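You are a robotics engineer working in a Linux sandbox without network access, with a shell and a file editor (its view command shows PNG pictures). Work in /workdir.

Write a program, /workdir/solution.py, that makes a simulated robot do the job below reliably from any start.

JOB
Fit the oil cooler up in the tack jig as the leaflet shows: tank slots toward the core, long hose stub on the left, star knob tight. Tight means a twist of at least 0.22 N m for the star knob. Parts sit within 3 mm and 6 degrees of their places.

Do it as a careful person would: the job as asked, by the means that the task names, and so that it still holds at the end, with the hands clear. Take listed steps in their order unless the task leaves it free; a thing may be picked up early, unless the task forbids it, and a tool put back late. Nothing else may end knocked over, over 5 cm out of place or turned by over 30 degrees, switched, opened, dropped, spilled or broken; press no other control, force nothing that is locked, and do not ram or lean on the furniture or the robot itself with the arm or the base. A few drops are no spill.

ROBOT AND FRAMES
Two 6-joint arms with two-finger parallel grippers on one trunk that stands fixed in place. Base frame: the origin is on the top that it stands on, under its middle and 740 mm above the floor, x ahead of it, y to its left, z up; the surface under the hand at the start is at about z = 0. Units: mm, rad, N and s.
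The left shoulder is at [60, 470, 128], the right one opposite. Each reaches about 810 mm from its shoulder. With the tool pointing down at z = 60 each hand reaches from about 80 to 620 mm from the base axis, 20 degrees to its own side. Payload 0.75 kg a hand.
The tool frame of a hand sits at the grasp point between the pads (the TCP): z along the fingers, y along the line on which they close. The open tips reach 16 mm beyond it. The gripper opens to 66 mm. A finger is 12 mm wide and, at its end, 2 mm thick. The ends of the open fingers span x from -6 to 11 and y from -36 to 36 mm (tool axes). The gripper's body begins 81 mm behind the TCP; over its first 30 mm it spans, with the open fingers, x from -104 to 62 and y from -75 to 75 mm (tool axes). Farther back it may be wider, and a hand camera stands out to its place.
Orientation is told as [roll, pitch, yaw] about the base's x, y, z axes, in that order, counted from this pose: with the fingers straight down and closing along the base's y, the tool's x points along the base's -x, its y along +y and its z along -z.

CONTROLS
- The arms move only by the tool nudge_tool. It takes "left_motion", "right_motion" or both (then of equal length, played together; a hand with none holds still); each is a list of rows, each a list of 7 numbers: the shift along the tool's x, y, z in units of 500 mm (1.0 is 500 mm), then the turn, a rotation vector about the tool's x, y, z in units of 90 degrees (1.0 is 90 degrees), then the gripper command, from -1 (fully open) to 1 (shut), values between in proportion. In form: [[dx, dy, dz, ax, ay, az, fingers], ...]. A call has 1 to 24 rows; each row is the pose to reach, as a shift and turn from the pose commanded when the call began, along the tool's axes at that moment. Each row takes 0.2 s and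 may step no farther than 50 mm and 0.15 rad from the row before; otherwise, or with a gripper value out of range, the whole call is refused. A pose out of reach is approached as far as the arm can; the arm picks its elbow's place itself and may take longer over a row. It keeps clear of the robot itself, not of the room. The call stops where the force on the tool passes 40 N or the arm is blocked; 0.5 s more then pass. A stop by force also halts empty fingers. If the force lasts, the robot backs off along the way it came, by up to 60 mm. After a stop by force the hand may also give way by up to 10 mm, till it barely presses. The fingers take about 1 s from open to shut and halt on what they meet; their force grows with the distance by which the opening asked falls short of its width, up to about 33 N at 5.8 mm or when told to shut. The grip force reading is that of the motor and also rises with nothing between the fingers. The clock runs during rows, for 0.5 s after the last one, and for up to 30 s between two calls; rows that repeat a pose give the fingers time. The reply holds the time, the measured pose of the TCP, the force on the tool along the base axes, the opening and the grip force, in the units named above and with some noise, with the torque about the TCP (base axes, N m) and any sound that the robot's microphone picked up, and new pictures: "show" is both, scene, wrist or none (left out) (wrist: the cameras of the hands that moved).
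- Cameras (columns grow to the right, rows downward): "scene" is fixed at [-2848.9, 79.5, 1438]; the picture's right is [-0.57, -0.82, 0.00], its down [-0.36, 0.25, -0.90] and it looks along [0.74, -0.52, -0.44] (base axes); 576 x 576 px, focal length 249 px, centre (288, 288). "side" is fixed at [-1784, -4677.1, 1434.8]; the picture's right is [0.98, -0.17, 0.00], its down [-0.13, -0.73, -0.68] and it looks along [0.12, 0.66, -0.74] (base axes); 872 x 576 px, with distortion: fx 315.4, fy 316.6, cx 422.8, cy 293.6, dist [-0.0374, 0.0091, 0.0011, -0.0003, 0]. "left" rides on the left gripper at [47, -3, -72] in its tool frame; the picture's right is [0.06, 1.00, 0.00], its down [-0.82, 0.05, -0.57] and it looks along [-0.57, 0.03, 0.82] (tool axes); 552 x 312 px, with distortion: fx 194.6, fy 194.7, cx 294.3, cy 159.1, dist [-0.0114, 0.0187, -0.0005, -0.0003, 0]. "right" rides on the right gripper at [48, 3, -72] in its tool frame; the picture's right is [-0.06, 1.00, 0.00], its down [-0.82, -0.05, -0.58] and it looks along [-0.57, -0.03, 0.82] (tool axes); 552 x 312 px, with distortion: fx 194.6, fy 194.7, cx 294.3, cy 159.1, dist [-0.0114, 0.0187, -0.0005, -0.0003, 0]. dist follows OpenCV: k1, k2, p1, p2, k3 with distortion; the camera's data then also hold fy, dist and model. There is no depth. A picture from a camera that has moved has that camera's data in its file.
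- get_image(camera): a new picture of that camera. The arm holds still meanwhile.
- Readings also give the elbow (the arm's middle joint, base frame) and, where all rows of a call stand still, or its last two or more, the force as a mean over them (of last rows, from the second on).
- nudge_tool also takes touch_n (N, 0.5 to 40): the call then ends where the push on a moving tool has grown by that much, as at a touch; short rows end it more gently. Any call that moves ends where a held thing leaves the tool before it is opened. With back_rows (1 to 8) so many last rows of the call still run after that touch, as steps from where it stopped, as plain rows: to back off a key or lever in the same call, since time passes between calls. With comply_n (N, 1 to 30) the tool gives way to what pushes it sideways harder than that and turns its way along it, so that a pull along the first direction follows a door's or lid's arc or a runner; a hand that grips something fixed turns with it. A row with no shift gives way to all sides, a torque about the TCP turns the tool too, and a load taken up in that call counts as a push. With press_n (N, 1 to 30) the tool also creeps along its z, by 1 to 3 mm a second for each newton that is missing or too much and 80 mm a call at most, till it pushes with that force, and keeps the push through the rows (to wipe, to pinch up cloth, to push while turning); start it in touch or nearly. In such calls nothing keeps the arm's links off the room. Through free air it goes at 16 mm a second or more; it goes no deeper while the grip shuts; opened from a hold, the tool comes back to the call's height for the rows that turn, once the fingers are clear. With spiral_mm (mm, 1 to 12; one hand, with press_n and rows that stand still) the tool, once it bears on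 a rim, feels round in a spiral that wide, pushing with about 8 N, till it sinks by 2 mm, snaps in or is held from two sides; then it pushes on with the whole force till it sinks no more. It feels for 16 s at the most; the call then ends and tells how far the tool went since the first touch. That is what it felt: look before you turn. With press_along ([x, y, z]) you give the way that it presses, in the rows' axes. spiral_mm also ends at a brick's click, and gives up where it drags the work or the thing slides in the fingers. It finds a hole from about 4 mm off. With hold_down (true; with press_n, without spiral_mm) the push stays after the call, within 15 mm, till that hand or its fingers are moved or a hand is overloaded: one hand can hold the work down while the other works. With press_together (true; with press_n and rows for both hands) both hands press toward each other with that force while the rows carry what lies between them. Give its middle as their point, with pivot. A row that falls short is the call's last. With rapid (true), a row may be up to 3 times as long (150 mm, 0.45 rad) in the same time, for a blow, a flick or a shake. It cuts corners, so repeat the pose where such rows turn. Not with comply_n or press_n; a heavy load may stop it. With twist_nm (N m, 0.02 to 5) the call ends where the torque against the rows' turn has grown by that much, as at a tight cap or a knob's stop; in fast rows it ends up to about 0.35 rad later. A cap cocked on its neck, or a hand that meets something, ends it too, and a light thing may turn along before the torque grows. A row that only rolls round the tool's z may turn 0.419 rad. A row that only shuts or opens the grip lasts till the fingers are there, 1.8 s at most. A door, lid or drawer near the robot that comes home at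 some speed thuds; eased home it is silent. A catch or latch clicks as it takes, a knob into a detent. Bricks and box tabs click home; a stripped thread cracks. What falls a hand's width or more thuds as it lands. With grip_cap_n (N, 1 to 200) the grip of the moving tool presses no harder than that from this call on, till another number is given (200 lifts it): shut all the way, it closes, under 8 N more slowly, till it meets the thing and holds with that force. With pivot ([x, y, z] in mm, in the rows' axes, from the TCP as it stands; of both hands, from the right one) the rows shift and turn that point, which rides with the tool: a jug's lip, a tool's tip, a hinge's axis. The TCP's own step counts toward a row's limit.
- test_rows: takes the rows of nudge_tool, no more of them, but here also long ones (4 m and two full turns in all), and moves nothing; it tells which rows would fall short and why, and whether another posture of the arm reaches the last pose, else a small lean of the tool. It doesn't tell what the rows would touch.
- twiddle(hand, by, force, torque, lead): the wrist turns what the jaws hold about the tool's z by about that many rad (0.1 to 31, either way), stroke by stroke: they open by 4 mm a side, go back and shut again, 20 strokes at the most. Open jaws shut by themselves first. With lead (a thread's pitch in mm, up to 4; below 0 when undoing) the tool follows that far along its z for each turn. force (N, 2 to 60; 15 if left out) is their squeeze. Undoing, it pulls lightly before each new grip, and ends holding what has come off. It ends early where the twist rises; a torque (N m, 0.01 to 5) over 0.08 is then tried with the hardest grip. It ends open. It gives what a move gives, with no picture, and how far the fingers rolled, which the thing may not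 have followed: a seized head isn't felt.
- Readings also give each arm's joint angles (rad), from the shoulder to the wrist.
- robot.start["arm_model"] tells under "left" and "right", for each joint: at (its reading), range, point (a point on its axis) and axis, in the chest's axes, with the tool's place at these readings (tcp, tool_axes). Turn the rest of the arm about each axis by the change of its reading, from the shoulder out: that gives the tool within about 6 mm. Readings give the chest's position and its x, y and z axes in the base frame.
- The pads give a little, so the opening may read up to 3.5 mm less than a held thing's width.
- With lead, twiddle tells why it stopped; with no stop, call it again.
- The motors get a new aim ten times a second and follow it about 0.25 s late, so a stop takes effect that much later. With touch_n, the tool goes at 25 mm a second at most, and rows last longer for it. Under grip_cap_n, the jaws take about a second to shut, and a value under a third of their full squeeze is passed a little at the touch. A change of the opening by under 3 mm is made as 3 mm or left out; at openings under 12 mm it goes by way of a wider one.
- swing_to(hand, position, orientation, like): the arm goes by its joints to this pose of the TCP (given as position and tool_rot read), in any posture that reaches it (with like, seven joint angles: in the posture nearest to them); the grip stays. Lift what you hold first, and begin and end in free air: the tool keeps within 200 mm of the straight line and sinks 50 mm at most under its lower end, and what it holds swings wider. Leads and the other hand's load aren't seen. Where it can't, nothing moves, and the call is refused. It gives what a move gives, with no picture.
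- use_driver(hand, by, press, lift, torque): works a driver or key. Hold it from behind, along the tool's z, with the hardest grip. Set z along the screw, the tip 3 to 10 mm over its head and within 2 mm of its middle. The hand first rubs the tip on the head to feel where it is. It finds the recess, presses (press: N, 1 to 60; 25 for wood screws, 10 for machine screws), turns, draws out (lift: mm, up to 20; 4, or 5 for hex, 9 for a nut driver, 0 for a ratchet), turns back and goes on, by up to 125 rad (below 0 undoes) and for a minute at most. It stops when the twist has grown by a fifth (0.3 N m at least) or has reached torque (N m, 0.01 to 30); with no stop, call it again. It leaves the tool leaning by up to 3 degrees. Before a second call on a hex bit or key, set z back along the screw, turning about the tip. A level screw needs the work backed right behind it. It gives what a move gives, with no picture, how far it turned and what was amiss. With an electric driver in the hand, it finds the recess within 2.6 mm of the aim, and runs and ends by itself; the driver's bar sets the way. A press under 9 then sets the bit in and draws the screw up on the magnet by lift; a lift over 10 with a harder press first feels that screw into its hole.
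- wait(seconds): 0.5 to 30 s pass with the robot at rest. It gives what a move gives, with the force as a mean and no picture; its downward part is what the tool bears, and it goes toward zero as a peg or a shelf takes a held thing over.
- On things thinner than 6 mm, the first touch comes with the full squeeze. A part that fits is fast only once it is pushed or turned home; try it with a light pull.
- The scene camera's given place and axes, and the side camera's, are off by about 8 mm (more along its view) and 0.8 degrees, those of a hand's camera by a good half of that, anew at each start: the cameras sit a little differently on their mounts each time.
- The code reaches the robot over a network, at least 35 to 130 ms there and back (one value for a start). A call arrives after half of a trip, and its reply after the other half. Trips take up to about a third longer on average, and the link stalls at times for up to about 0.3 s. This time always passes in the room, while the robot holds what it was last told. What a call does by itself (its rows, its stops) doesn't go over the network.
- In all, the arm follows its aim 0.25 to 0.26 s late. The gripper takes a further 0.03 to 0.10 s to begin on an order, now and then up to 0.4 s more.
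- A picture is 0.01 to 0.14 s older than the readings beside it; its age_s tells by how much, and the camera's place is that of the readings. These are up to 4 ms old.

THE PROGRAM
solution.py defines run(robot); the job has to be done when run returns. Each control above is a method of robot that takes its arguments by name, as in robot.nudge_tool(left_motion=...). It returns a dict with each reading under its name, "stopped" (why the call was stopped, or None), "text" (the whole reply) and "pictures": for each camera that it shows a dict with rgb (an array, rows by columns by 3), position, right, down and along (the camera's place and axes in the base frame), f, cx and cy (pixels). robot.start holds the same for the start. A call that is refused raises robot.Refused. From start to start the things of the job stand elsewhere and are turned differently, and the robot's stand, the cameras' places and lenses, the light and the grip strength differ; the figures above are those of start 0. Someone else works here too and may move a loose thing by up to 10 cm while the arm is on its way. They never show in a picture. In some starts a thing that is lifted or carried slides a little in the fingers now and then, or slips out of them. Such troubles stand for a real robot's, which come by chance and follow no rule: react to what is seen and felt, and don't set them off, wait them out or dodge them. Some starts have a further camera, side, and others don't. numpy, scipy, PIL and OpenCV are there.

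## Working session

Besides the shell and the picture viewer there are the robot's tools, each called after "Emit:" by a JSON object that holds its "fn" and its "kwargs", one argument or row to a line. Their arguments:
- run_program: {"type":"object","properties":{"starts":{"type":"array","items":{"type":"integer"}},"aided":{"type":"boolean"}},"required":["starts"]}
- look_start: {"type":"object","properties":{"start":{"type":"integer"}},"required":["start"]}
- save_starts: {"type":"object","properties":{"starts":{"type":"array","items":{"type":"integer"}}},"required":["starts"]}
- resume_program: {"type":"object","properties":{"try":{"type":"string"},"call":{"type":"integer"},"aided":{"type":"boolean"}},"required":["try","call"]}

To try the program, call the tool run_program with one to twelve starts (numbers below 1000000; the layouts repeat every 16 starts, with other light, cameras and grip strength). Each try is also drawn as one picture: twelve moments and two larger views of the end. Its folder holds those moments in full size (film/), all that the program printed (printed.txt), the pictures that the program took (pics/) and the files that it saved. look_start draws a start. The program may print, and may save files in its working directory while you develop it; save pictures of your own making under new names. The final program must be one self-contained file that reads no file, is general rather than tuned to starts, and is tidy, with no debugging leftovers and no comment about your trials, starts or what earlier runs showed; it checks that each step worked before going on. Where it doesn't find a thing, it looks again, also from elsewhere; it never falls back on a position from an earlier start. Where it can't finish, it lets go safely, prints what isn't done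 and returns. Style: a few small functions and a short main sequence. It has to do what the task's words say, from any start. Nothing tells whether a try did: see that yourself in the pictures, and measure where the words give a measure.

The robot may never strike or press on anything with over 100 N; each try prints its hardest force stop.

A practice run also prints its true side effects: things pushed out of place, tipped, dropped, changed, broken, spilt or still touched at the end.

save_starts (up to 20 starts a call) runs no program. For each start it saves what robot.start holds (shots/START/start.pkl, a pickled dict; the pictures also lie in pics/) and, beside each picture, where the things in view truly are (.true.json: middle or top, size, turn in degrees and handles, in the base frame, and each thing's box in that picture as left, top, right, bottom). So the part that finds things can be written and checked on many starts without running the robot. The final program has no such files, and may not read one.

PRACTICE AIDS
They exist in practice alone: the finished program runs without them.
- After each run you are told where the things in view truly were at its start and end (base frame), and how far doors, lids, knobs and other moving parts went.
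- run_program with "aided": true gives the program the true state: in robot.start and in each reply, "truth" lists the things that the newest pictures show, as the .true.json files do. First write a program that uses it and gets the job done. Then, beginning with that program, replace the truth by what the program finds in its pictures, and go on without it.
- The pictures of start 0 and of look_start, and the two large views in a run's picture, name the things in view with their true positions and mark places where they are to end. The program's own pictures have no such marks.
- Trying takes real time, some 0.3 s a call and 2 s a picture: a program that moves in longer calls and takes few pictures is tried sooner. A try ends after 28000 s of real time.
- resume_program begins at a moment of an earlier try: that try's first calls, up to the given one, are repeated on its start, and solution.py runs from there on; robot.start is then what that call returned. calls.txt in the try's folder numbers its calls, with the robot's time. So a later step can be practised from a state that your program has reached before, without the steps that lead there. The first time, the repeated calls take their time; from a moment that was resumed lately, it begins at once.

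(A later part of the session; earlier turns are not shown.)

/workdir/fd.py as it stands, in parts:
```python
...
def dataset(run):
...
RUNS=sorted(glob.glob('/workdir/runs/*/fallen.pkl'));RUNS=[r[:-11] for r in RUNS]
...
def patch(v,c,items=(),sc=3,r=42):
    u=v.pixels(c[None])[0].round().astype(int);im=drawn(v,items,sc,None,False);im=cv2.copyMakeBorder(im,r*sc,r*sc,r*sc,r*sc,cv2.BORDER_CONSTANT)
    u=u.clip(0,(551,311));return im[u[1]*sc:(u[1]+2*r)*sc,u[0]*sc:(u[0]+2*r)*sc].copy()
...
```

```bash
cd /workdir && cat src/e_plan.py src/g_main.py
```

```text
# ---------------------------------------------------------------- choosing the hand and the grip

# spin: a turn that leaves the part alike.  grip: the tool's pose on the part.  goal: where the part is set down.
Plan = namedtuple("Plan", "cost arm part spin grip goal")
PLAY = 14.0         # by how much the fingers open wider than the part
RELAY = 40          # the cost of setting a part down and taking it again
TILTS = 0, -15, 15, -28, 28, -40, 40, -52, 52       # degrees


def grip_pose(kind, side=0.0, tilt=0.0, along=0.0):
    """The tool's pose in the part's frame.  With no side turn, the camera is toward the part's x."""
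    return (shift(kind.grip[0] + along, 0, kind.grip[1] + abs(tilt) / 15) @ turn(2, np.pi + side)
            @ turn(1, np.radians(tilt)) @ DOWN @ shift(-PAD, 0, -TIP))


def lift_for(kind):
    """How far above its grip the hand has its fingertips well clear of the part."""
    return kind.levels[-1] - kind.grip[1] + 20


def strain(arm, T):
    """How awkward this pose is for the arm: stretched, wound up or tilted.  It cannot reach across the trunk."""
    q = arm.solve(T)
    if not arm.reaches(T) or (arm.sign * q[0] < -1.43 and norm(T[:2, 3] - arm.shoulder[:2]) > 420):
        return np.inf
    return 30 * max(1.1 - q[2], 0) + abs(q[5]) + np.degrees(np.arccos(min(-T[2, 2], 1))) / 2


def cramp(arm, T, rise, opening, obstacles):
    """How cramped the hand is while it comes down to T."""
    poses, points = [shift(z=z) @ T for z in np.linspace(0, rise, 3)], hand_points(opening)
    if not all(map(arm.reaches, poses)) or apply(T, points)[:, 2].min() < -1:
        return np.inf
    gap = min(obstacles.gap(apply(P, points)) for P in poses)
    return 30 / gap if gap > 2 else np.inf


def pick_cost(arm, kind, T, obstacles):
    """The cost of taking a part with the hand at T.  A grip that has been tried before costs more."""
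    again = sum(apart(T, P) < 15 and norm(T[:3, :3] - P[:3, :3]) < 0.2 for P in arm.tried)
    return strain(arm, T) + cramp(arm, T, lift_for(kind), kind.width + PLAY + 3, obstacles) + 10 * again ** 2


def cheapest_first(options):
    return sorted((option for option in options if option[0] < np.inf), key=lambda option: option[0])


def seat_grips(bench, kind, seat):
    """The hands and grips with which a part of this kind can be set on the seat, each with its cost."""
    tilts, places = (0,) if kind is KNOB else (0, -12, 12), (24, -24) if kind is CORE else (0,)
    grips, obstacles = [grip_pose(kind, 0, *choice) for choice in product(tilts, places)], bench.things()

    def cost(arm, T):
        return 2 * (strain(arm, T) + cramp(arm, T, kind.depth + 20, kind.width + 6, obstacles))

    return cheapest_first((cost(arm, seat @ grip), arm, grip) for arm, grip in product(bench.arms, grips))


def direct_plans(part, seat, grips, obstacles):
    for (cost, arm, grip), k in product(grips, range(part.kind.turns)):
        spin = turn(2, 2 * np.pi * k / part.kind.turns)
        cost += pick_cost(arm, part.kind, part.pose @ spin @ grip, obstacles) + apart(part.pose, seat) / 30
        yield Plan(cost, arm, part, spin, grip, seat)


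def free_spot(bench, kind, hands, near, obstacles, rest=np.eye(4)):
    """The handiest pose beside the jig in which each of the arms, with its grip, can hold a part; or None."""
    spots = [bench.jig @ shift(x, y) @ turn(2, k * np.pi / 4) @ rest
             for x, y, k in product((-130, -95, 140, 175, 210), np.arange(-240, 241, 40), range(8))]
    costs = [sum(strain(arm, T @ grip) for arm, grip in hands) + apart(T, near) / 30 for T in spots]
    for _, T in cheapest_first(zip(costs, spots)):
        if obstacles.gap(apply(T, kind.shape.edges[:, :3])) > 25 and all(
                cramp(arm, T @ grip, 120, kind.width + PLAY, obstacles) < 2 for arm, grip in hands):
            return T
    return None


def relay_plans(bench, part, seat, seat_grip):
    """The way to set the part down on a free spot from which it can be taken straight to the seat."""
    kind, obstacles = part.kind, bench.things(part)
    sides = max(kind.turns, 2 if kind in (CORE, STRAP, *FALLEN) else 4)
    grips = [grip_pose(kind, 2 * np.pi * k / sides, tilt) for k in range(sides) for tilt in TILTS]
    picks = [(pick_cost(arm, kind, part.pose @ grip, obstacles), arm, grip) for arm, grip in product(bench.arms, grips)]
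    for cost, arm, grip in cheapest_first(picks):
        T = free_spot(bench, kind, [(arm, grip), seat_grip[1:]], seat, obstacles)
        if T is not None:
            return [Plan(cost + seat_grip[0] + RELAY, arm, part, np.eye(4), grip, T)]
    return []


def stand_plans(bench, tank):
    """The moves that stand a fallen tank on its foot.  If no hand can do that where it lies, it is moved first."""
    kind, obstacles = tank.kind, bench.things(tank)
    upright = turn(1, -np.pi / 2) @ shift(38, 0, -kind.levels[0] / 2)
    grips = grip_pose(kind, 0, -42, 16), grip_pose(kind, np.pi, 42, 16)
    picks = [(pick_cost(arm, kind, tank.pose @ grip, obstacles), arm, grip) for arm, grip in product(bench.arms, grips)]
    for cost, arm, grip in sorted(picks, key=lambda pick: (pick[0], norm(pick[1].shoulder - tank.pose[:3, 3]))):
        goal = free_spot(bench, kind, [(arm, grip)], tank.pose, obstacles, upright)
        plans = [] if cost < np.inf else relay_plans(bench, tank, tank.pose, (0, arm, grip))
        if goal is not None and (plans or cost < np.inf):
            return plans + [Plan(cost, arm, tank, np.eye(4), grip, goal)]
    return []


def choose(bench, parts, seat):
    """The cheapest way to bring one of these parts to the seat, or else to a spot on the way; or None."""
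    grips = seat_grips(bench, parts[0].kind, seat)
    parts = [part for part in parts if part.on_jig] or parts
    plans = cheapest_first(plan for part in parts for plan in direct_plans(part, seat, grips, bench.things(part)))
    if grips and all(plan.cost > grips[0][0] + RELAY for plan in plans):
        plans += [plan for part in parts for plan in relay_plans(bench, part, seat, grips[0])]
    return min(plans, key=lambda plan: plan.cost, default=None)


# ---------------------------------------------------------------- the job

ATTEMPTS = 14


def clear_hands(bench):
    """Sets down what a hand still holds and lifts the open hands away."""
    for arm in bench.arms:
        if arm.load:
            T = free_spot(bench, arm.load.kind, [(arm, inv(arm.load.pose))], arm.tool, bench.things())
            if T is None:
                raise Trouble("there is no room for the " + arm.load.kind.name)
            put_down(bench, arm, T)
        if arm.grip == 0:
            arm.set_grip(arm.opening + 9)
        park(bench, arm)


def look_round(bench, variation):
    """Finds the jig and the loose parts."""
    views = [view for arm in bench.arms for view in bench.survey(arm, variation)]
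    if bench.jig is None:
        bench.get_bearings(views)
    else:
        bench.follow_jig(views)
    bench.find_parts(views)


def ready_parts(bench, kind):
    """The loose parts of this kind.  Tanks have to stand upright, and their slots have to be seen first."""
    fallen = [part for part in bench.loose if part.kind in FALLEN]
    if fallen and kind is TANK:
        stand_up(bench, fallen[0])
        raise Trouble("a tank had fallen over")
    parts = [part for part in bench.loose if part.kind is kind]
    if not parts:
        raise Trouble("the %s is not found" % kind.name)
    for tank in [part for part in parts if not part.sure]:
        read_slots(bench, tank)
    return parts


def fetch(bench, kind):
    """Takes a part of this kind, by way of a free spot if need be.  Returns the arm that holds it."""
    seat, parts = bench.seat(), ready_parts(bench, kind)
    for _ in range(3):
        plan = choose(bench, parts, seat)
        if not plan:
            if parts[0].pose[2, 3] + kind.levels[-1] < 30:
                shove(bench, parts[0])
            raise Trouble("there was no room to take the " + kind.name)
        note('PLAN',kind.name,plan.arm.side,plan.cost,'tilt %.0f'%np.degrees(np.arcsin(-plan.grip[2,0])),plan.goal[:3,3]) #D
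        take(bench, plan)
        if plan.goal is seat:
            return plan.arm
        put_down(bench, plan.arm, plan.goal)
    raise Trouble("no hand can bring the %s to the jig" % kind.name)


def fit_part(bench, kind):
    """Fits a part of this kind in the next seat and checks that it stays there."""
    arm = fetch(bench, kind)
    part = arm.load
    part.pose = insert(bench, arm)
    let_go(arm, kind)
    seat = bench.seat() #D
    seen = inspect(bench, arm, part)
    note('FINAL',kind.name,'q',part.q,dg(offset(seat,part.pose)),misfit(kind,seat,part.pose),true_pose(part.pose)) #D
    if not seen or misfit(kind, bench.seat(), part.pose) > 3.5:
        bench.loose += [part] * seen
        raise Trouble("the %s has not stayed in its seat" % kind.name)
    bench.fitted.append(part)


def tighten(bench):
    """Screws the star knob down and checks that it bears on the strap."""
    knob, grip = bench.fitted[-1], grip_pose(KNOB)
    arm = min(bench.arms, key=lambda arm: norm(arm.shoulder - knob.pose[:3, 3]))
    alike = [shift(z=knob.pose[2, 3]) @ level(knob.pose) @ turn(2, k * np.pi / 3) for k in range(6)]
    knob.pose = min(alike, key=lambda T: abs(arm.solve(T @ grip)[5] + 2.2))
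    close_on(bench, arm, knob, grip)
    screw_down(arm, knob, grip)
    let_go(arm, KNOB)
    seen = inspect(bench, arm, knob)
    note('FINAL','tight q',knob.q,dg(offset(bench.seat(-1)@shift(z=-THREAD),knob.pose)),true_pose(knob.pose)) #D
    if not seen or knob.pose[2, 3] > bench.seat(-1)[2, 3] - THREAD / 2:
        raise Trouble("the star knob is not down on the strap")


def run(robot):
    bench, tight = Bench(robot), False
    for attempt in range(ATTEMPTS + 1):
        try:
            clear_hands(bench)
            if tight or attempt == ATTEMPTS:
                break
            look_round(bench, attempt)
            for kind in bench.missing:
                fit_part(bench, kind)
            tighten(bench)
            tight = True
        except (Trouble, robot.Refused) as trouble:
            print("Trouble: %s." % trouble)
            note('TROUBLE',trouble) #D
    undone = ["fitting a " + kind.name for kind in bench.missing] + ["tightening the star knob"]
    print("The oil cooler is fitted up and the star knob is tight." if tight else "Not done: %s." % ", ".join(undone))
```

```bash
cd /workdir && cat src/f_actions.py
```

```text
# ---------------------------------------------------------------- taking and setting down

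# How far a pose may be from the one that is expected.
IN_HAND = 2.5, 0.25, 2.5, 0.004, 0.05, 0.004
SLID = 7, 0.25, 7, 0.004, 0.15, 0.004
IN_SEAT = 1.5, 1.5, 1.5, 0.02, 0.02, 0.02
CAMERA = 2, 2, 2, 0.006, 0.006, 0.006
HOVER = 5.0


def find(view, kind, expected, spread, others):
    """A part's fit near the expected pose.  A round part keeps the turn that it had."""
    fit = locate([view], kind.shape, expected, spread, others)
    return fit._replace(pose=fit.pose @ turn(2, -offset(expected, fit.pose)[5] * (kind.turns > 6)))


def park(bench, arm):
    home = outlook(arm, *SURVEY[-1])
    if arm.elbow < 0.3:
        arm.swing(arm.solve(home) + arm.trim)       # an arm that is stretched out straight may bend the wrong way
    if apart(arm.tool, home) > 40 or arm.above(home) < -40:
        arm.go([*arm.route(home, bench.things()), arm.solve(home) + arm.trim])


def travel(bench, arm, T):
    park(bench, bench.arms[arm is bench.arms[0]])
    arm.settle(T, arm.route(T, bench.things()))
    note('  route',arm.last_route) #D


def spot(bench, view, part):
    """Checks that a part lies where it was seen, and corrects its pose."""
    spread = 4, 4, 2, 0.008, 0.008, 0.008 + 5 / norm(part.kind.shape.corners[0, :2])
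    fit = find(view, part.kind, part.pose, spread, bench.things(part))
    note('spot',part.kind.name,view.arm.side,'q',fit.quality,round(fit.seen),'moved',dg(offset(part.pose,fit.pose)),'at',fit.pose[:3,3],true_pose(fit.pose)) #D
    shown(view,(part.kind.shape,fit.pose,bench.things(part))) #D
    if fit.quality < 0.24 or apart(fit.pose, part.pose) > 10:
        raise Trouble("the %s is not where it was seen" % part.kind.name)
    part.pose = fit.pose


def stripes(view, T, x, bottom):
    """How strongly a tank's wall at x shows the slots' stripes, from this height up."""
    y, z = np.meshgrid(np.arange(-9, 10, 3.0), np.arange(bottom, 62, 1.5))
    profile = np.log(view.sample(view.pixels(apply(T, np.dstack([np.full_like(y, x), y, z])))).mean((1, 2)) + 10)
    profile -= np.polyval(np.polyfit(z[:, 0], profile, 2), z[:, 0])
    return abs(np.mean(np.exp(2j * np.pi * z[:, 0] / 12) * profile))


def read_slots(bench, tank):
    """Looks at a tank's near wall and into it at its far wall, and turns its model so that the slots are at -x."""
    options, obstacles = [], bench.things()
    for arm, spin in product(bench.arms, (np.eye(4), turn(2, np.pi))):
        wanted = level(tank.pose) @ spin @ shift(55, 0, 130) @ turn(2, np.pi) @ DOWN
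        T = arm.raised(wanted, 130)
        options.append((strain(arm, T) + cramp(arm, T, 10, FULL_OPENING, obstacles) + apart(T, wanted), arm, spin, T))
    if not cheapest_first(options):
        raise Trouble("no hand can look at the tank")
    _, arm, spin, T = cheapest_first(options)[0]
    tank.pose, arm.grip = tank.pose @ spin, FULL_OPENING
    travel(bench, arm, T)
    view = arm.look()
    spot(bench, view, tank)
    near, far = stripes(view, tank.pose, 18.3, 14), stripes(view, tank.pose, -15.3, 38)
    tank.pose, tank.sure = tank.pose @ turn(2, np.pi * (near > far)), True
    note('SLOTS',near,far,'yaw',np.degrees(heading(tank.pose)),true_pose(tank.pose)) #D


def look_closely(bench, place, height):
    """Pictures of a place on the table from three sides, as low as there is room above this height."""
    arm, views, obstacles = min(bench.arms, key=lambda arm: norm(arm.shoulder - place[:3, 3])), [], bench.things()
    x, y, _ = place[:3, 3] - arm.shoulder
    for yaw in np.arctan2(y, x) + np.array([-1.9, 0, 1.9]):
        for z in height + np.array([55, 95, 135]):
            T, arm.grip = arm.raised(place @ turn(2, yaw) @ shift(-30) @ DOWN, z), FULL_OPENING
            if strain(arm, T) < np.inf and cramp(arm, T, 10, FULL_OPENING, obstacles) < 3:
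                travel(bench, arm, T)
                views.append(arm.look())
                break
    return views


def close_on(bench, arm, part, grip):
    """Looks at the part from above, comes down round it and closes the fingers on it."""
    kind, lift = part.kind, lift_for(part.kind)
    arm.grip, arm.tried = kind.width + PLAY, arm.tried + [part.pose @ grip]
    travel(bench, arm, shift(z=lift) @ part.pose @ grip)
    for _ in range(3):
        spot(bench, arm.look(), part)
        above = shift(z=lift) @ part.pose @ grip
        note('  err',dg(offset(above,arm.tool)),'trim',(arm.trim*1000).round()) #D
        if norm(offset(above, arm.tool)[:3]) < 2.5:
            break
        arm.settle(above)
    goal = part.pose @ grip
    arm.sink(above, lift, 4)
    if 1.5 < arm.above(goal) < 11:
        arm.sink(goal, arm.above(goal), 4)
    note('  down err',dg(offset(goal,arm.tool))) #D
    if arm.above(goal) > 4:
        raise Trouble("the fingers do not get down beside the " + kind.name)
    arm.set_grip(0)
    note('  width',arm.opening,kind.width,dg(offset(goal,arm.tool))) #D
    if not arm.holds(kind) or arm.above(goal) > 5:
        raise Trouble("the fingers did not close round the " + kind.name)


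def take(bench, plan):
    arm, part = plan.arm, plan.part
    part.pose = part.pose @ plan.spin
    close_on(bench, arm, part, plan.grip)
    bench.loose.remove(part)
    bench.last_taken = part.pose
    part.pose, part.grip, arm.load = inv(arm.tool) @ part.pose, plan.grip, part


def check_load(arm):
    """Takes a picture and finds in it how the part sits in the hand, where it can slide along the fingers' faces."""
    view, load = arm.look(), arm.load
    shape = load.kind.shape.at(inv(load.grip))
    expected = arm.tool @ motion(offset(inv(load.pose), load.grip) * (1, 0, 1, 0, 1, 0))
    fit, slid = refine([view], shape, expected, expected, IN_HAND), locate([view], shape, expected, SLID)
    note('  held q',fit.quality,slid.quality,round(fit.seen),dg(offset(expected,(slid if slid.quality>fit.quality+.04 else fit).pose)),'w',arm.opening) #D
    load.pose = inv(arm.tool) @ (slid if slid.quality > fit.quality + 0.04 else fit).pose @ inv(load.grip)
    return view


def observe(bench, arm):
    """The held part's true pose, from a picture of it and of the jig."""
    view = check_load(arm)
    scene = sight(view, bench.work(), CAMERA, arm.cargo)
    NOTES[-1]+=' scene q %.2f %d %s'%(scene.quality,scene.seen,dg(offset(arm.tool,scene.pose@inv(arm.mount)))) #D
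    shown(view,(arm.load.kind.shape,arm.tool@arm.load.pose),(bench.work(),view.camera@inv(scene.pose),arm.load.shape.at(arm.tool))) #D
    est(bench,arm.load.kind,scene.pose@inv(arm.mount)@arm.load.pose) #D
    if scene.quality < 0.28:
        raise Trouble("the jig is not where it was seen")
    return scene.pose @ inv(arm.mount) @ arm.load.pose


def let_go(arm, kind):
    arm.load = None
    arm.set_grip(kind.width + 9)
    arm.rise(10, 20, *[lift_for(kind) + 5] * 3)


def put_down(bench, arm, T):
    part, above = arm.load, shift(z=12) @ T
    travel(bench, arm, shift(z=12) @ above @ inv(part.pose))
    check_load(arm)
    arm.settle(above @ inv(part.pose))
    arm.sink(above @ inv(part.pose), 15, 3.2)
    part.pose = shift(*(arm.tool @ part.pose - T)[:2, 3]) @ T
    bench.loose.append(part)
    let_go(arm, part.kind)


def stand_up(bench, tank):
    """Stands a fallen tank up.  Its foot is the end that lies nearer to where the hand took it before."""
    tank.pose = min(tank.pose, tank.pose @ turn(2, np.pi), key=lambda T: apart(T @ shift(-38), bench.last_taken))
    for plan in stand_plans(bench, tank):
        note('PLAN stand',plan.arm.side,plan.cost,'tilt %.0f'%np.degrees(np.arcsin(-plan.grip[2,0])),plan.goal[:3,3]) #D
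        take(bench, plan)
        put_down(bench, plan.arm, plan.goal)


def shove(bench, part):
    """Pushes a low part with the shut fingertips, from one of its sides, toward where there is more room."""
    kind, obstacles, options = part.kind, bench.things(part), []
    away = max(circle(0, 0, 0, 30), key=lambda step: obstacles.gap(part.shape.edges[:, :3] + step))
    for arm, side, flip, tilt in product(bench.arms, range(4), (-1, 1), TILTS[:5]):
        start = (kind.shape.corners[-1, side % 2] + 12) * (part.pose @ turn(2, side * np.pi / 2))[:3, 0]
        T = part.pose @ grip_pose(kind, (side + flip) * np.pi / 2, tilt)
        path = [shift(*step) @ T for step in np.linspace(start, away, 12)]
        if start @ away < 8 * norm(start):
            options.append((sum(strain(arm, P) + cramp(arm, P, 40, 0, obstacles) for P in path[::3]), arm, path))
    for _, arm, path in cheapest_first(options)[:1]:
        arm.grip, above = 0, shift(z=40) @ path[0]
        note('DRAG',arm.side,away,path[0][:3,3],path[0][:3,2]) #D
        travel(bench, arm, above)
        arm.look()
        arm.settle(above)
        arm.look()
        arm.sink(above, 41, 4)
        note('  down err',dg(offset(path[0],arm.tool))) #D
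        arm.go([arm.solve(P) + arm.trim for P in path])
        arm.rise(10, 40)


def align(bench, arm, target):
    """Moves the held part to the target, looking after each move.  Returns the hand's pose for that."""
    for moves in range(6):
        seen = observe(bench, arm)
        error, T = offset(target, seen), arm.tool @ arm.load.pose @ inv(seen) @ target @ inv(arm.load.pose)
        if moves: note('align',arm.load.kind.name,dg(error),'trim',(arm.trim*1000).round()) #D
        if moves == 5 or (norm(error[:2]) < 0.9 and abs(error[2]) < 2.5 and norm(error[3:]) < 0.025):
            return T
        arm.settle(T)


def misfit(kind, seat, T):
    """How far a part at T is out of its seat: beside it, or above it with the highest corner of its foot."""
    return max(apart(seat, T), apply(inv(seat) @ T, kind.shape.corners * (1, 1, 0))[:, 2].max())


def inspect(bench, arm, part):
    """Corrects the pose of a part in the jig that lies under the hand.  Returns whether it is seen there."""
    view = arm.look()
    view.camera = sight(view, bench.work(part), CAMERA, part.shape + arm.cargo).pose
    fit = find(view, part.kind, part.pose, IN_SEAT, bench.work(part) + arm.cargo)
    shown(view,(part.kind.shape,fit.pose,bench.work(part)+arm.cargo),(bench.work(part),np.eye(4),part.kind.shape.at(fit.pose)+arm.cargo)) #D
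    if arm.load: note('  below',part.kind.name,fit.quality,round(fit.seen),dg(offset(part.pose,fit.pose))) #D
    part.pose = fit.pose
    part.q = fit.quality #D
    return fit.quality > 0.16


def insert(bench, arm):
    """Sets the held part into the next seat and returns its pose there."""
    kind = arm.load.kind
    height = kind.depth + HOVER
    for _ in range(3):
        travel(bench, arm, bench.seat() @ shift(16 * (kind is TANK), 0, height + 15) @ inv(arm.load.pose))
        if kind in STACKED:
            inspect(bench, arm, bench.fitted[-2])
        seat = bench.seat()
        arm.sink(align(bench, arm, seat @ shift(z=height)), height + 3.5, 2.6)
        seen = observe(bench, arm)
        note('SEATED',kind.name,dg(offset(seat,seen)),misfit(kind,seat,seen),true_pose(seen)) #D
        if misfit(kind, seat, seen) > 2.2 and kind not in STACKED:
            arm.feel_in()
            seen = observe(bench, arm)
            note('FELT',kind.name,dg(offset(seat,seen)),misfit(kind,seat,seen),true_pose(seen)) #D
        if misfit(kind, seat, seen) < 3:
            return seen
        arm.rise(*np.linspace(0, height + 10, 6))
    raise Trouble("the %s does not go into its seat" % kind.name)


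# ---------------------------------------------------------------- the star knob

TIGHT = 0.45                    # as the wrist reads it, with its own friction


def stroke(arm, course):
    """Rolls the hand along the course, and on in small steps once the twist rises.  Returns whether it is tight."""
    if arm.play([course(2.6)], 1.6, twist_nm=0.15):
        for _ in range(20):
            arm.play([course(inverse(arm.shoulder, arm.aim)[5] + 0.04)] * 2)
            note('   tighten',arm.joints[5],arm.twist) #D
            if arm.twist > TIGHT or arm.joints[5] > 2.9:
                break
    return arm.twist > TIGHT


def screw_down(arm, knob, grip):
    """Turns the knob, which the fingers hold on the stud, stroke by stroke till it is tight."""
    start, turned = knob.pose, -arm.joints[5]

    def course(roll):
        drop = min(PITCH * (turned + roll) / (2 * np.pi) + 1.5, THREAD)
        return np.r_[(arm.solve(shift(z=-drop) @ start @ grip) + arm.trim)[:5], roll]

    for _ in range(12):
        tight, roll = stroke(arm, course), arm.joints[5]
        angle = turned + roll
        knob.pose = shift(z=-min(PITCH * angle / (2 * np.pi), THREAD)) @ start @ turn(2, -angle)
        note('turned',angle,'twist',arm.twist,'w',arm.opening,arm.tool[:3,3],true_pose(arm.tool)) #D
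        if not arm.holds(KNOB):
            raise Trouble("the fingers have slipped off the star knob")
        if tight:
            return
        arm.set_grip(KNOB.width + PLAY + 4)
        back = np.pi / 3 * ((roll + 2.7) // (np.pi / 3))
        turned += back
        arm.play([course(roll - back)], 2.5)
        arm.set_grip(0)
    raise Trouble("the star knob does not get tight")
```

```bash
cd /workdir && cat build.py sub.py fd.py t20.py t21.py devtail.py x_drop.py x_all.py x_r.py t10.py
```

```text
import glob,sys
src=''.join(open(f).read() for f in sorted(glob.glob('/workdir/src/*.py')))
open('/workdir/prog.py','w').write(src)
blob=''
if len(sys.argv)>2:
    import pickle,base64,zlib
    blob='BLOB=%r\n'%base64.b64encode(zlib.compress(pickle.dumps(pickle.load(open(glob.glob('/workdir/runs/%s*/states.pkl'%sys.argv[2])[0],'rb'))[int(sys.argv[3])])))
if len(sys.argv)>1:
    if sys.argv[1]=='final': open('/workdir/solution.py','w').write(''.join(l for l in src.splitlines(True) if not l.rstrip().endswith('#D')))
    else: open('/workdir/solution.py','w').write(src+'\n\n'+open('/workdir/devtail.py').read()+blob+open(sys.argv[1]).read())
def sub(p,*pairs):
    s=open(p).read()
    for a,b in zip(pairs[::2],pairs[1::2]):
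        assert s.count(a)==1,(p,a,s.count(a))
        s=s.replace(a,b)
    open(p,'w').write(s)
# the fallen-part data
from dv import *
def dataset(run):
    d=pickle.load(open(run+'/fallen.pkl','rb'));b=Bench.__new__(Bench);b.arms=[]
    for side,(e,m) in zip(('left','right'),d['arms']):
        a=Arm.__new__(Arm);a.side=side;a.sign=1 if side=='left' else -1;a.shoulder=np.array([60.,470*a.sign,128]);a.errors,a.mount=e,m;a.tried=[];a.load=None;a.trim=-SAG;b.arms.append(a)
    def un(x):
        v=View.__new__(View);v.__dict__.update(x);v.image=x['image'].astype(np.float32);v.arm=b.arms[x['side']=='right'];return v
    b.jig,b.leaflet,b.loose,b.fitted=d['jig'],Shape(*d['leaflet']),[],[]
    J=shift(248,50) if b.jig[0,3]>225 else shift(198,100)
    for t,_ in d['close']: t['c']=apply(b.jig@inv(J),np.array([t['centre']]))[0]
    return b,[un(v) for v in d['survey']],[(t,[un(v) for v in vs]) for t,vs in d['close']]
RUNS=sorted(glob.glob('/workdir/runs/*/fallen.pkl'));RUNS=[r[:-11] for r in RUNS]
KIND={'small core':CORE,'hold-down strap':STRAP,'foot plate':FOOT,'slotted tank':TANK,'tank lid':LID,'long hose stub':STUB,'short threaded boss':BOSS,'star knob':KNOB}
def patch(v,c,items=(),sc=3,r=42):
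    u=v.pixels(c[None])[0].round().astype(int);im=drawn(v,items,sc,None,False);im=cv2.copyMakeBorder(im,r*sc,r*sc,r*sc,r*sc,cv2.BORDER_CONSTANT)
    u=u.clip(0,(551,311));return im[u[1]*sc:(u[1]+2*r)*sc,u[0]*sc:(u[0]+2*r)*sc].copy()
if __name__=='__main__':
    rows=[];seen=set()
    for run in RUNS:
        b,sv,cl=dataset(run)
        print(run[-11:],[(t['name'][-4:],t['tilt'],len(vs)) for t,vs in cl if len(vs)<3])
        for t,vs in cl:
            key=(t['name'],t['tilt']//5)
            if t['tilt']>10 and key not in seen and len(vs)==3 and 'tank' not in t['name'][-4:]:
                seen.add(key);im=np.hstack([patch(v,t['c']) for v in vs]);cv2.putText(im,'%s %d'%(t['name'],t['tilt']),(5,20),0,.6,(0,255,255),2);rows.append(im)
    rows+=[rows[0]*0]*(len(rows)%2);cv2.imwrite('tmp/m.png',np.vstack([np.hstack(rows[i:i+2]) for i in range(0,len(rows),2)]))
from fd import *
def cover(views):
    total, count = 0, 0.1
    for view in views:
        image, weight = from_above(view, 10)
        warmth = (image[..., 0] - image[..., 2]) / (image[..., 0] + image[..., 2] + 10)
        change = abs(warmth / np.median(warmth[weight > 0]) - 1) if weight.any() else 0
        total, count = total + weight * np.clip(3 * change - 0.6, 0, 1), count + weight
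    return total / count
ims=[]
for run in RUNS:
    b,sv,cl=dataset(run);c=cover(sv);g=cv2.GaussianBlur(c,(0,0),5)
    peaks=np.argwhere((g==cv2.dilate(g,np.ones((15,15))))&(g>.25));P=np.c_[TABLE_X[tuple(peaks.T)],TABLE_Y[tuple(peaks.T)]]
    im=cv2.cvtColor((c*255).astype(np.uint8),cv2.COLOR_GRAY2BGR)
    for i,j in peaks: cv2.circle(im,(int(j),int(i)),2,(0,0,255),-1)
    ims.append(im[::-1,::-1]);out=[]
    for t,_ in cl:
        k=norm(P-t['c'][:2],axis=1).argmin();out.append('%s%d %.0f %.2f'%(t['name'][-4:],t['tilt'],norm(P[k]-t['c'][:2]),g[tuple(peaks[k])]))
    print(run[-11:],len(P),out)
cv2.imwrite('tmp/m.png',np.vstack([np.hstack(ims[:3]),np.hstack(ims[3:6])]))
from fd import *
def identify(views,kind,place,others):
    out=[]
    for form in [kind]+FALLEN[kind.name]:
        fit=max((locate(views,form.shape,place@turn(2,yaw),(5,5,1.5,.06,.06,.25),others) for yaw in np.arange(0,2*np.pi/form.turns-.01,np.pi/4)),key=merit)
        fits=[refine([v],form.shape,fit.pose,fit.pose,(1.2,1.2,1.2,.01,.01,.01),others,(3,2,2)) for v in views]
        out.append((sum(map(merit,fits)),form,fit,fits))
    return out
rng=np.random.default_rng(0);rows=[]
for run in RUNS:
    b,sv,cl=dataset(run)
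    for t,vs in cl:
        kind=KIND[t['name']]
        if kind.name.split()[-1] not in sys.argv[1:] or not vs: continue
        t0=time.time();out=identify(vs,kind,shift(*t['c'][:2]+rng.normal(size=2)*3),b.work())
        best=max(out,key=lambda o:o[0])
        print(run[-7:],kind.name[-4:],t['tilt'],'OK ' if abs(np.degrees(best[1].tipped)-t['tilt'])<25 else 'BAD','%.0fs'%(time.time()-t0),' | '.join('%.0f: %.0f (%.0f) q%.2f'%(np.degrees(f.tipped),m,merit(fit),np.mean([x.quality for x in fs])) for m,f,fit,fs in out),'err',(best[2].pose[:3,3]-t['c']*(1,1,0)).round(),'tilt %.0f'%np.degrees(np.arccos(best[2].pose[2,2])))
        rows.append(np.hstack([patch(v,t['c'],[(best[1].shape,f.pose,b.work())]) for v,f in zip(vs,best[3])]))
rows=rows[:10];rows+=[rows[0]*0]*(len(rows)%2);cv2.imwrite('tmp/m.png',np.vstack([np.hstack(rows[i:i+2]) for i in range(0,len(rows),2)]))
import pickle,time,traceback,os
np.set_printoptions(suppress=True,linewidth=200,precision=2)
LOG=[]
class Spy:
    def __init__(s,r): s.r=r;s.start=r.start;s.Refused=r.Refused;LOG.append(('start',{},s.slim(r.start)))
    def slim(s,o): return {k:({c:p for c,p in v.items() if c in('left','right')} if k=='pictures' and v else v) for k,v in o.items()}
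    def __getattr__(s,n):
        f=getattr(s.r,n)
        def g(**k):
            o=f(**k);LOG.append((n,k,s.slim(o)))
            extra=[l for l in o['text'].split('\n') if l and not l.startswith(('t:','left_','right_','chest','left joints','right joints','head pan','truth'))]
            if (extra and n!='get_image') or o['stopped']: note('   [%d %s]'%(len(LOG)-1,n),o['stopped'],extra)
            return o
        return g
def shown(view,*items):
    im=cv2.resize(view.image.clip(0,255).astype(np.uint8)[...,::-1],None,fx=2,fy=2,interpolation=cv2.INTER_CUBIC)
    for k,it in enumerate(items):
        _,uv,_,_=view.visible(it[0],it[1],it[2] if len(it)>2 else Shape())
        for u in (uv+.5)*2-.5: cv2.circle(im,(int(u[0]*16),int(u[1]*16)),10,[(0,255,0),(255,0,255),(255,255,0),(0,255,255)][k%4],-1,cv2.LINE_8,4)
    cv2.imwrite('v%03d.jpg'%(len(LOG)-1),im)
_note=note
def note(*a): _note('#%d'%(len(LOG)-1),*a)
def true_pose(T):
    t=LOG[-1][2].get('truth') or []
    t=t['things'] if isinstance(t,dict) else t
    if not t: return ''
    t=min(t,key=lambda t:norm(np.array(t['centre'][:2])-T[:2,3]));return (t['name'],t['centre'],t['yaw'])
def dev(f):
    def run(robot):
        try: f(Spy(robot))
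        except Exception: traceback.print_exc(file=__import__('sys').stdout)
        finally:
            pickle.dump(LOG,open('log.pkl','wb'));open('notes.txt','w').write('\n'.join(NOTES)+'\n')
            print('t',LOG[-1][2].get('t'),'calls',len(LOG),'cpu %.0f'%time.process_time())
    return run
def restore(robot,blob):
    import base64,zlib
    d=pickle.loads(zlib.decompress(base64.b64decode(blob)));b=Bench.__new__(Bench);b.arms=[]
    for x in d['arms']:
        a=Arm.__new__(Arm);a.__dict__.update(x);a.robot=robot;b.arms.append(a)
    K={k.name:k for k in(FOOT,CORE,TANK,LID,STUB,BOSS,STRAP,KNOB)}
    def part(n,T,r,g): p=Part(K[n],T);p.sure=r;p.grip=g;return p
    for a in b.arms: a.load=a.load and part(*a.load)
    b.jig=d['jig'];b.leaflet=Shape(*d['leaflet']);b.loose=[part(*p) for p in d['loose']];b.fitted=[part(*p) for p in d['fitted']]
    b.last_taken=max(b.arms,key=lambda a:a.tool[2,3]<250).tried[-1]
    return b
def est(b,kind,T):
    t=LOG[-1][2].get('truth') or []
    if not t: return
    J=shift(248,50) if b.jig[0,3]>225 else shift(198,100);T=J@inv(b.jig)@T@shift(z=kind.levels[-1]/2)
    t=min(t,key=lambda t:norm(np.array(t['centre'])-T[:3,3]));NOTES[-1]+=' EST %s %s'%(kind.name.split()[-1],(T[:3,:3].T@(T[:3,3]-t['centre'])).round(1))
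# practice: scatter the parts by hand, then photograph them
def all_truth():
    D={}
    for n,k,o in LOG[MARK[0]:]:
        for t in o.get('truth') or []:
            if 'fin' in t['name'] or 'bar' in t['name'] or t['name'] in('tack jig','leaflet','brazing fixture','graphite block'): continue
            key=next((q for q in D if q[0]==t['name'] and norm(np.subtract(q[1:],t['centre']))<15),(t['name'],*t['centre']));D[key]=t
    return list(D.values())
MARK=[0]
def scatter(b,rng,only=None):
    for part in list(b.loose):
        kind=part.kind
        if kind in (TANK,STRAP): continue
        obstacles=b.things(part)
        if kind is CORE:
            opts=[]
            for arm,s,f in product(b.arms,(1,-1),(0,np.pi)):
                path=[part.pose@shift(0,s*y,-max(0,-y)*.3+4)@grip_pose(CORE,np.pi/2+f) for y in np.linspace(40,-45,8)]
                opts.append((sum(strain(arm,P) for P in path)+300/max(obstacles.gap(apply(part.pose@shift(0,-s*65,-66),CORE.shape.edges[:,:3]*(1,2.5,1))*(1,1,0)+(0,0,5)),1),arm,path))
            for _,arm,path in cheapest_first(opts)[:1]:
                arm.grip=0;travel(b,arm,shift(z=30)@path[0]);arm.go([arm.solve(P)+arm.trim for P in path]);arm.rise(20,50);arm.set_grip(66)
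            continue
        sides=max(kind.turns,2)
        picks=cheapest_first((pick_cost(arm,kind,part.pose@g,obstacles),arm,g) for arm in b.arms for k in range(sides) for t in ((0,) if kind is CORE else (-48,48,-40,40)) for g in [grip_pose(kind,2*np.pi*k/sides,t)])
        for cost,arm,g in picks[:6]:
            sign=np.sign(g[0,2]) or 1
            ang=np.radians(rng.uniform(105,128));h=rng.uniform(45,70)
            if kind is CORE: R=[turn(0,s*np.radians(38)) for s in(1,-1)];h=15
            else: R=[turn(1,sign*ang)]
            mid=shift(z=kind.levels[-1]/2)
            goals=[shift(z=h+(12 if kind is CORE else 0))@part.pose@shift(dx,dy)@mid@turn(2,k*np.pi/4)@r@inv(mid) for k in range(8) for r in R for dx in(-40,0,40) for dy in (-40,0,40)]
            goals=cheapest_first((strain(arm,T@g)+3*cramp(arm,T@g,60,kind.width+PLAY,obstacles)+300/max(obstacles.gap(apply(T@mid,np.zeros((1,3)))*(1,1,0)+(0,0,5)),1)+.1*max(T[0,3]-500,0),T) for T in goals)
            if not goals: continue
            try:
                take(b,Plan(0,arm,part,np.eye(4),g,None));travel(b,arm,goals[0][1]@inv(part.pose))
                arm.load=None;arm.set_grip(66);arm.rise(20,50)
                part.pose=level(shift(*(goals[0][1]@mid)[:2,3]));b.loose.append(part)
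            except Trouble as e: note('TROUBLE',e);clear_hands(b)
            break
    clear_hands(b)
@dev
def run(robot):
    b=Bench(robot);clear_hands(b);look_round(b,0);rng=np.random.default_rng(int(abs(b.loose[0].pose[0,3])*1000))
    scatter(b,rng)
    MARK[0]=len(LOG);views=[v for a in b.arms for v in b.survey(a,0)]
    T=all_truth();data=[]
    b.loose=[Part(TANK if t['centre'][2]>30 else BOSS,shift(*t['centre'][:2])) for t in T]
    for t in T:
        try:
            n=len(LOG);vs=look_closely(b,shift(*(np.array(t['centre'][:2])+[2,0]+rng.normal(size=2)*2)),{'small core':86,'slotted tank':60}.get(t['name'],30))
            data.append((t,vs));note('T',t['name'],t['centre'],t['yaw'],t['tilt'],len(vs))
        except Trouble as e: note('TROUBLE',e)
    clear_hands(b)
    pack=lambda v:{**{k:x for k,x in v.__dict__.items() if k not in('arm','edge_maps')},'side':v.arm.side,'image':v.image.astype(np.float16)}
    pickle.dump(dict(jig=b.jig,leaflet=(b.leaflet.edges,b.leaflet.solids),arms=[(a.errors,a.mount) for a in b.arms],survey=[pack(v) for v in views],close=[(t,[pack(v) for v in vs]) for t,vs in data]),open('fallen.pkl','wb'))
    print([(t['name'][-5:],t['tilt']) for t in T])
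run=dev(run)
_run=run
@dev
def run(robot):
    global Bench
    b=restore(robot,BLOB);Bench=lambda r:b
    for a in b.arms: a.elbow=robot.start[a.side+'_joint angles'][3]
    _run(robot)
# replays a run with its own code; stores in-hand views with truth, and the state at every call
import sys,importlib.util,glob,pickle,os,numpy as np
sys.path.insert(0,'/workdir')
from dv import Replay
run=glob.glob('/workdir/runs/%s*'%sys.argv[1])[0]
sp=importlib.util.spec_from_file_location('sol',run+'/solution.py');m=importlib.util.module_from_spec(sp);sp.loader.exec_module(m)
os.makedirs('/workdir/tmp/'+sys.argv[1],exist_ok=True);os.chdir('/workdir/tmp/'+sys.argv[1]);S={};H=[];G={}
def pt(p): return p and (p.kind.name,p.pose,p.sure,p.grip)
def state(b): return pickle.loads(pickle.dumps(dict(arms=[{k:(pt(v) if k=='load' else v) for k,v in a.__dict__.items() if k!='robot'} for a in b.arms],jig=b.jig,leaflet=(b.leaflet.edges,b.leaflet.solids),loose=[pt(p) for p in b.loose],fitted=[pt(p) for p in b.fitted])))
def hook(name,after=False):
    old=getattr(m,name)
    def f(b,*a):
        if name=='take': G['grip']=a[0].grip
        if not after: S[len(m.LOG)-1]=state(b)
        if name=='observe': before=a[0].load.pose
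        r=old(b,*a)
        if after: S[len(m.LOG)-1]=state(b)
        if name=='observe': H.append(dict(n=len(m.LOG)-1,side=a[0].side,before=before,seen=r,grip=G['grip'],state=S[len(m.LOG)-1]))
        return r
    setattr(m,name,f)
for n in ('choose','take','travel','insert','tighten','clear_hands'): hook(n)
hook('observe',True);m.shown=lambda *a:0
m.run(Replay(sys.argv[1]));pickle.dump(S,open(run+'/states.pkl','wb'));pickle.dump(H,open(run+'/held.pkl','wb'));print(len(S),len(H))
```

```bash
cd /workdir && ls runs | tail -40; ls old; df -h /workdir | tail -1; diff <(cat old/src_032/a_geometry.py) src/a_geometry.py; for f in b_vision c_arm d_bench e_plan f_actions g_main; do diff old/src_032/$f.py src/$f.py; done
```

```text
027_start19
028_start19
029_start48
029_start49
029_start50
029_start51
029_start52
029_start53
029_start54
029_start55
029_start56
029_start57
029_start58
029_start59
030_start55
031_start55
032_start100
032_start101
032_start102
032_start103
032_start104
032_start105
032_start106
032_start107
032_start108
032_start109
032_start110
032_start111
033_start100
033_start103
033_start106
033_start108
034_start13
034_start4
035_start13
035_start4
036_start21
036_start24
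036_start44
036_start46
collect.py
final_032.py
m1.py
m10.py
m2.py
m3.py
m4.py
m5.py
m6.py
m7.py
m8.py
m9.py
src_023
src_030
src_032
/dev/vda        252G   11G   71G  13% /
232c232,233
< Kind = namedtuple("Kind", "name levels turns width grip depth shape")
---
> # tipped: how far it is from upright.
> Kind = namedtuple("Kind", "name levels turns width grip depth shape tipped", defaults=[0])
254,257c255,284
< # The two ways in which a tank may lie on its side, with its foot toward -x.
< FALLEN = [Kind("fallen tank", (z,), 2, width, (0, z / 2 - 3), 0,
<                TANK.shape.at(shift(-38, 0, z / 2) @ turn(1, np.pi / 2) @ turn(2, spin)))
<           for z, width, spin in ((36, 40, 0), (40, 36, np.pi / 2))]
---
> 
> def fallen(kind, shape, angle, spin, width, grip):
>     """The kind as it rests after a fall: spun about its axis, then tipped toward x; the angles are in degrees."""
>     rest = turn(1, np.radians(angle)) @ turn(2, np.radians(spin)) @ shift(z=-kind.levels[-1] / 2)
>     heights = apply(rest, shape.edges[:, :3])[:, 2]
>     return Kind(kind.name, (np.ptp(heights),), kind.turns if angle == 180 else 1, width, grip, 0,
>                 shape.at(shift(z=-heights.min()) @ rest), np.radians(angle))
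> 
> 
> def fallen_kinds():
>     """For each kind's name, the ways in which it may rest after a fall, with the edges that show then."""
>     foot = FOOT.shape + loop(rect(-31, 31, -20, 20, 0)) + ring(21, 11, 0, 3.7, 2) + ring(21, -11, 0, 3.7, 2)
>     lid = box(-18.1, 18.1, -19.8, 19.8, 6, 12, 0.3, 0, 1) + ring(0, 0, 6, 9.75, 0.5)
>     lid += loop(rect(-14.5, 14.5, -16.5, 16.5, 0), 0.7) + loop(rect(-11.5, 11.5, -13.5, 13.5, 0), 0.7)
>     spigot = ring(0, 0, 0, 6.1) + ring(0, 0, 0, 8.3) + rod(0, 0, 2, 8, 9.4) + ring(0, 0, 8, 13)
>     stub, boss = STUB.shape + spigot + rod(0, 0, 11, 43, 9.6, 0.7), BOSS.shape + spigot + rod(0, 0, 8, 23.5, 13, 0.8)
>     knob = KNOB.shape + ring(0, 0, 0, 9.7) + ring(0, 0, 0, 4.2) + rod(0, 0, 0, 15, 10)
>     knob += union(rod(x, y, 16, 26, 5.8, 0.5) for x, y, _ in circle(0, 0, 0, 15)[::2])
>     return {FOOT.name: [fallen(FOOT, foot, 180, 0, 40, (14, 6))],
>             CORE.name: [fallen(CORE, CORE.shape + loop(rect(-79.7, 79.7, -19.9, 19.9, 0)), 90, 90, 159, (0, 20))],
>             TANK.name: [fallen(TANK, TANK.shape, 90, 0, 40, (14, 15)), fallen(TANK, TANK.shape, 90, 90, 36, (14, 17))],
>             LID.name: [fallen(LID, lid, 180, 0, 40, (6, 1.5))],
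>             STUB.name: [fallen(STUB, stub, 96, 0, 19, (5, 6)), fallen(STUB, stub, 180, 0, 19, (0, 16))],
>             BOSS.name: [fallen(BOSS, boss, 90, 0, 26, (1, 7)), fallen(BOSS, boss, 180, 0, 26, (0, 4))],
>             STRAP.name: [],
>             KNOB.name: [fallen(KNOB, knob, 59, 90, 41, (3, 12)), fallen(KNOB, knob, 90, 90, 41, (3, 12)),
>                         fallen(KNOB, knob, 180, 0, 38, (0, 2))]}
> 
> 
> FALLEN = fallen_kinds()
126c126,130
< def locate(view, shape, expected, spread, others=Shape()):
---
> def merit(fit):
>     return fit.quality ** 2 * fit.seen
> 
> 
> def locate(views, shape, expected, spread, others=Shape()):
127a132,134
>     def score(changes):
>         return sum(view.score(shape, expected, others, motions(changes.reshape(-1, 6))) for view in views)
> 
129,131c136,137
<     coarse = draws[np.argsort(-view.score(shape, expected, others, motions(draws)))[:20]]
<     fine = coarse[:, None] + 0.15 * draws[:100]
<     scores = view.score(shape, expected, others, motions(fine.reshape(-1, 6))).reshape(20, 100)
---
>     fine = draws[np.argsort(-score(draws))[:20], None] + 0.15 * draws[:100]
>     scores = score(fine).reshape(20, 100)
133,134c139,140
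<     fits = [refine([view], shape, T, expected, spread, others) for T in (expected, *expected @ motions(best))]
<     return max(fits, key=lambda fit: fit.quality * np.sqrt(fit.seen))
---
>     fits = [refine(views, shape, T, expected, spread, others) for T in (expected, *expected @ motions(best))]
>     return max(fits, key=merit)
139c145
<     fit = locate(view, shape.at(inv(view.camera)), view.camera, spread, others)
---
>     fit = locate([view], shape.at(inv(view.camera)), view.camera, spread, others)
95c95
<             worth = sum(fit.seen * fit.quality ** 2 for fit in fits)
---
>             worth = sum(map(merit, fits))
15c15
<     fit = locate(view, kind.shape, expected, spread, others)
---
>     fit = locate([view], kind.shape, expected, spread, others)
70a71,84
> def look_closely(bench, place, height):
>     """Pictures of a place on the table from three sides, as low as there is room above this height."""
>     arm, views, obstacles = min(bench.arms, key=lambda arm: norm(arm.shoulder - place[:3, 3])), [], bench.things()
>     x, y, _ = place[:3, 3] - arm.shoulder
>     for yaw in np.arctan2(y, x) + np.array([-1.9, 0, 1.9]):
>         for z in height + np.array([55, 95, 135]):
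>             T, arm.grip = arm.raised(place @ turn(2, yaw) @ shift(-30) @ DOWN, z), FULL_OPENING
>             if strain(arm, T) < np.inf and cramp(arm, T, 10, FULL_OPENING, obstacles) < 3:
>                 travel(bench, arm, T)
>                 views.append(arm.look())
>                 break
>     return views
> 
> 
110c124
<     fit, slid = refine([view], shape, expected, expected, IN_HAND), locate(view, shape, expected, SLID)
---
>     fit, slid = refine([view], shape, expected, expected, IN_HAND), locate([view], shape, expected, SLID)
```

```bash
cd /workdir && export OMP_NUM_THREADS=1 OPENBLAS_NUM_THREADS=1 && cp old/final_032.py solution.py && cat dv.py && python3 build.py && cat > t22.py <<'E'
from fd import *
rows=[]
for run in RUNS:
    b,sv,cl=dataset(run)
    for t,vs in cl:
        if t['name']=='tank lid' and vs:
            print(run[-11:],t['tilt'],t['centre'],t['yaw'],len(vs))
            im=[patch(v,t['c'],sc=4,r=36) for v in vs];im+=[im[0]*0]*(3-len(im));im=np.hstack(im);cv2.putText(im,'%d'%t['tilt'],(5,20),0,.6,(0,255,255),2);rows.append((-t['tilt'],len(rows),im))
rows=[r[2] for r in sorted(rows)][:8]
rows+=[rows[0]*0]*(len(rows)%2);cv2.imwrite('tmp/m.png',np.vstack([np.hstack(rows[i:i+2]) for i in range(0,len(rows),2)]))
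E
python3 t22.py
```

```text
import sys;sys.path.insert(0,'/workdir')
from prog import *
import pickle,time,json,glob
from mont import mont
np.set_printoptions(suppress=True,linewidth=200,precision=2)
class R:pass
def drawn(view,items,sc=2,box=None,mask=True):
    im=view.image.clip(0,255).astype(np.uint8)[...,::-1].copy()
    if mask: im[view.free==0]=im[view.free==0]//2+np.uint8([50,0,0])
    im=cv2.resize(im,None,fx=sc,fy=sc,interpolation=cv2.INTER_CUBIC)
    for k,it in enumerate(items):
        _,uv,_,_=view.visible(it[0],it[1],it[2] if len(it)>2 else Shape())
        for u in (uv+.5)*sc-.5: cv2.circle(im,(int(u[0]*16),int(u[1]*16)),12,[(0,255,0),(255,0,255),(255,255,0),(0,255,255)][k%4],-1,cv2.LINE_8,4)
    if box is not None: im=im[int(box[2]*sc):int(box[3]*sc),int(box[0]*sc):int(box[1]*sc)]
    return im
NAMES={'small core':'core','hold-down strap':'strap','foot plate':'foot plate','slotted tank':'tank','tank lid':'lid','long hose stub':'hose stub','short threaded boss':'boss','star knob':'star knob'}
def things(s):
    D={}
    for ss in (s%16,):
      for f in glob.glob(f'/workdir/shots/{ss}/pics/*.true.json'):
        for t in json.load(open(f))['things']: D[(t['name'],*t['centre'])]=t
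    return list(D.values())
def truth(s):
    return [(NAMES[t['name']],shift(*t['centre'][:2])@turn(2,np.radians(t['yaw']+90*(t['name']=='hold-down strap')))) for t in things(s) if t['name'] in NAMES]
def load(run): return pickle.load(open(glob.glob(f'/workdir/runs/{run}*/log.pkl')[-1],'rb'))
class Replay:
    def __init__(s,run): s.log=load(run);s.start=s.log[0][2];s.i=0;s.Refused=Exception
    def __getattr__(s,n):
        def f(**k):
            s.i+=1
            if s.i>=len(s.log) or s.log[s.i][0]!=n: raise EOFError(s.i)
            return s.log[s.i][2]
        return f
def logged_truth(log):
    D={}
    for n,k,o in log:
        t=o.get('truth') or []
        for t in (t['things'] if isinstance(t,dict) else t):
            if t['name'] in NAMES: D[(t['name'],*t['centre'])]=t
    return [(NAMES[t['name']],shift(*t['centre'][:2])@turn(2,np.radians(t['yaw']+90*(t['name']=='hold-down strap')))) for t in D.values()]
035_start13 0 [523.0, 145.0, 6.0] -53.0 3
035_start13 0 [433.0, 72.0, 6.0] 121.0 3
/035_start4 0 [444.0, 110.0, 6.0] 82.0 3
/035_start4 0 [358.0, -197.0, 6.0] -17.0 3
036_start21 0 [283.0, 435.0, 6.0] -151.0 3
036_start21 180 [501.0, -82.0, 6.0] -18.0 3
036_start24 0 [402.0, 379.0, 6.0] -147.0 3
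036_start24 180 [478.0, 26.0, 6.0] 7.0 3
036_start44 180 [347.0, -174.0, 6.0] -19.0 3
036_start44 180 [288.0, 259.0, 6.0] -177.0 3
036_start46 0 [422.0, -195.0, 6.0] 62.0 3
036_start46 180 [455.0, 154.0, 6.0] 65.0 3
```

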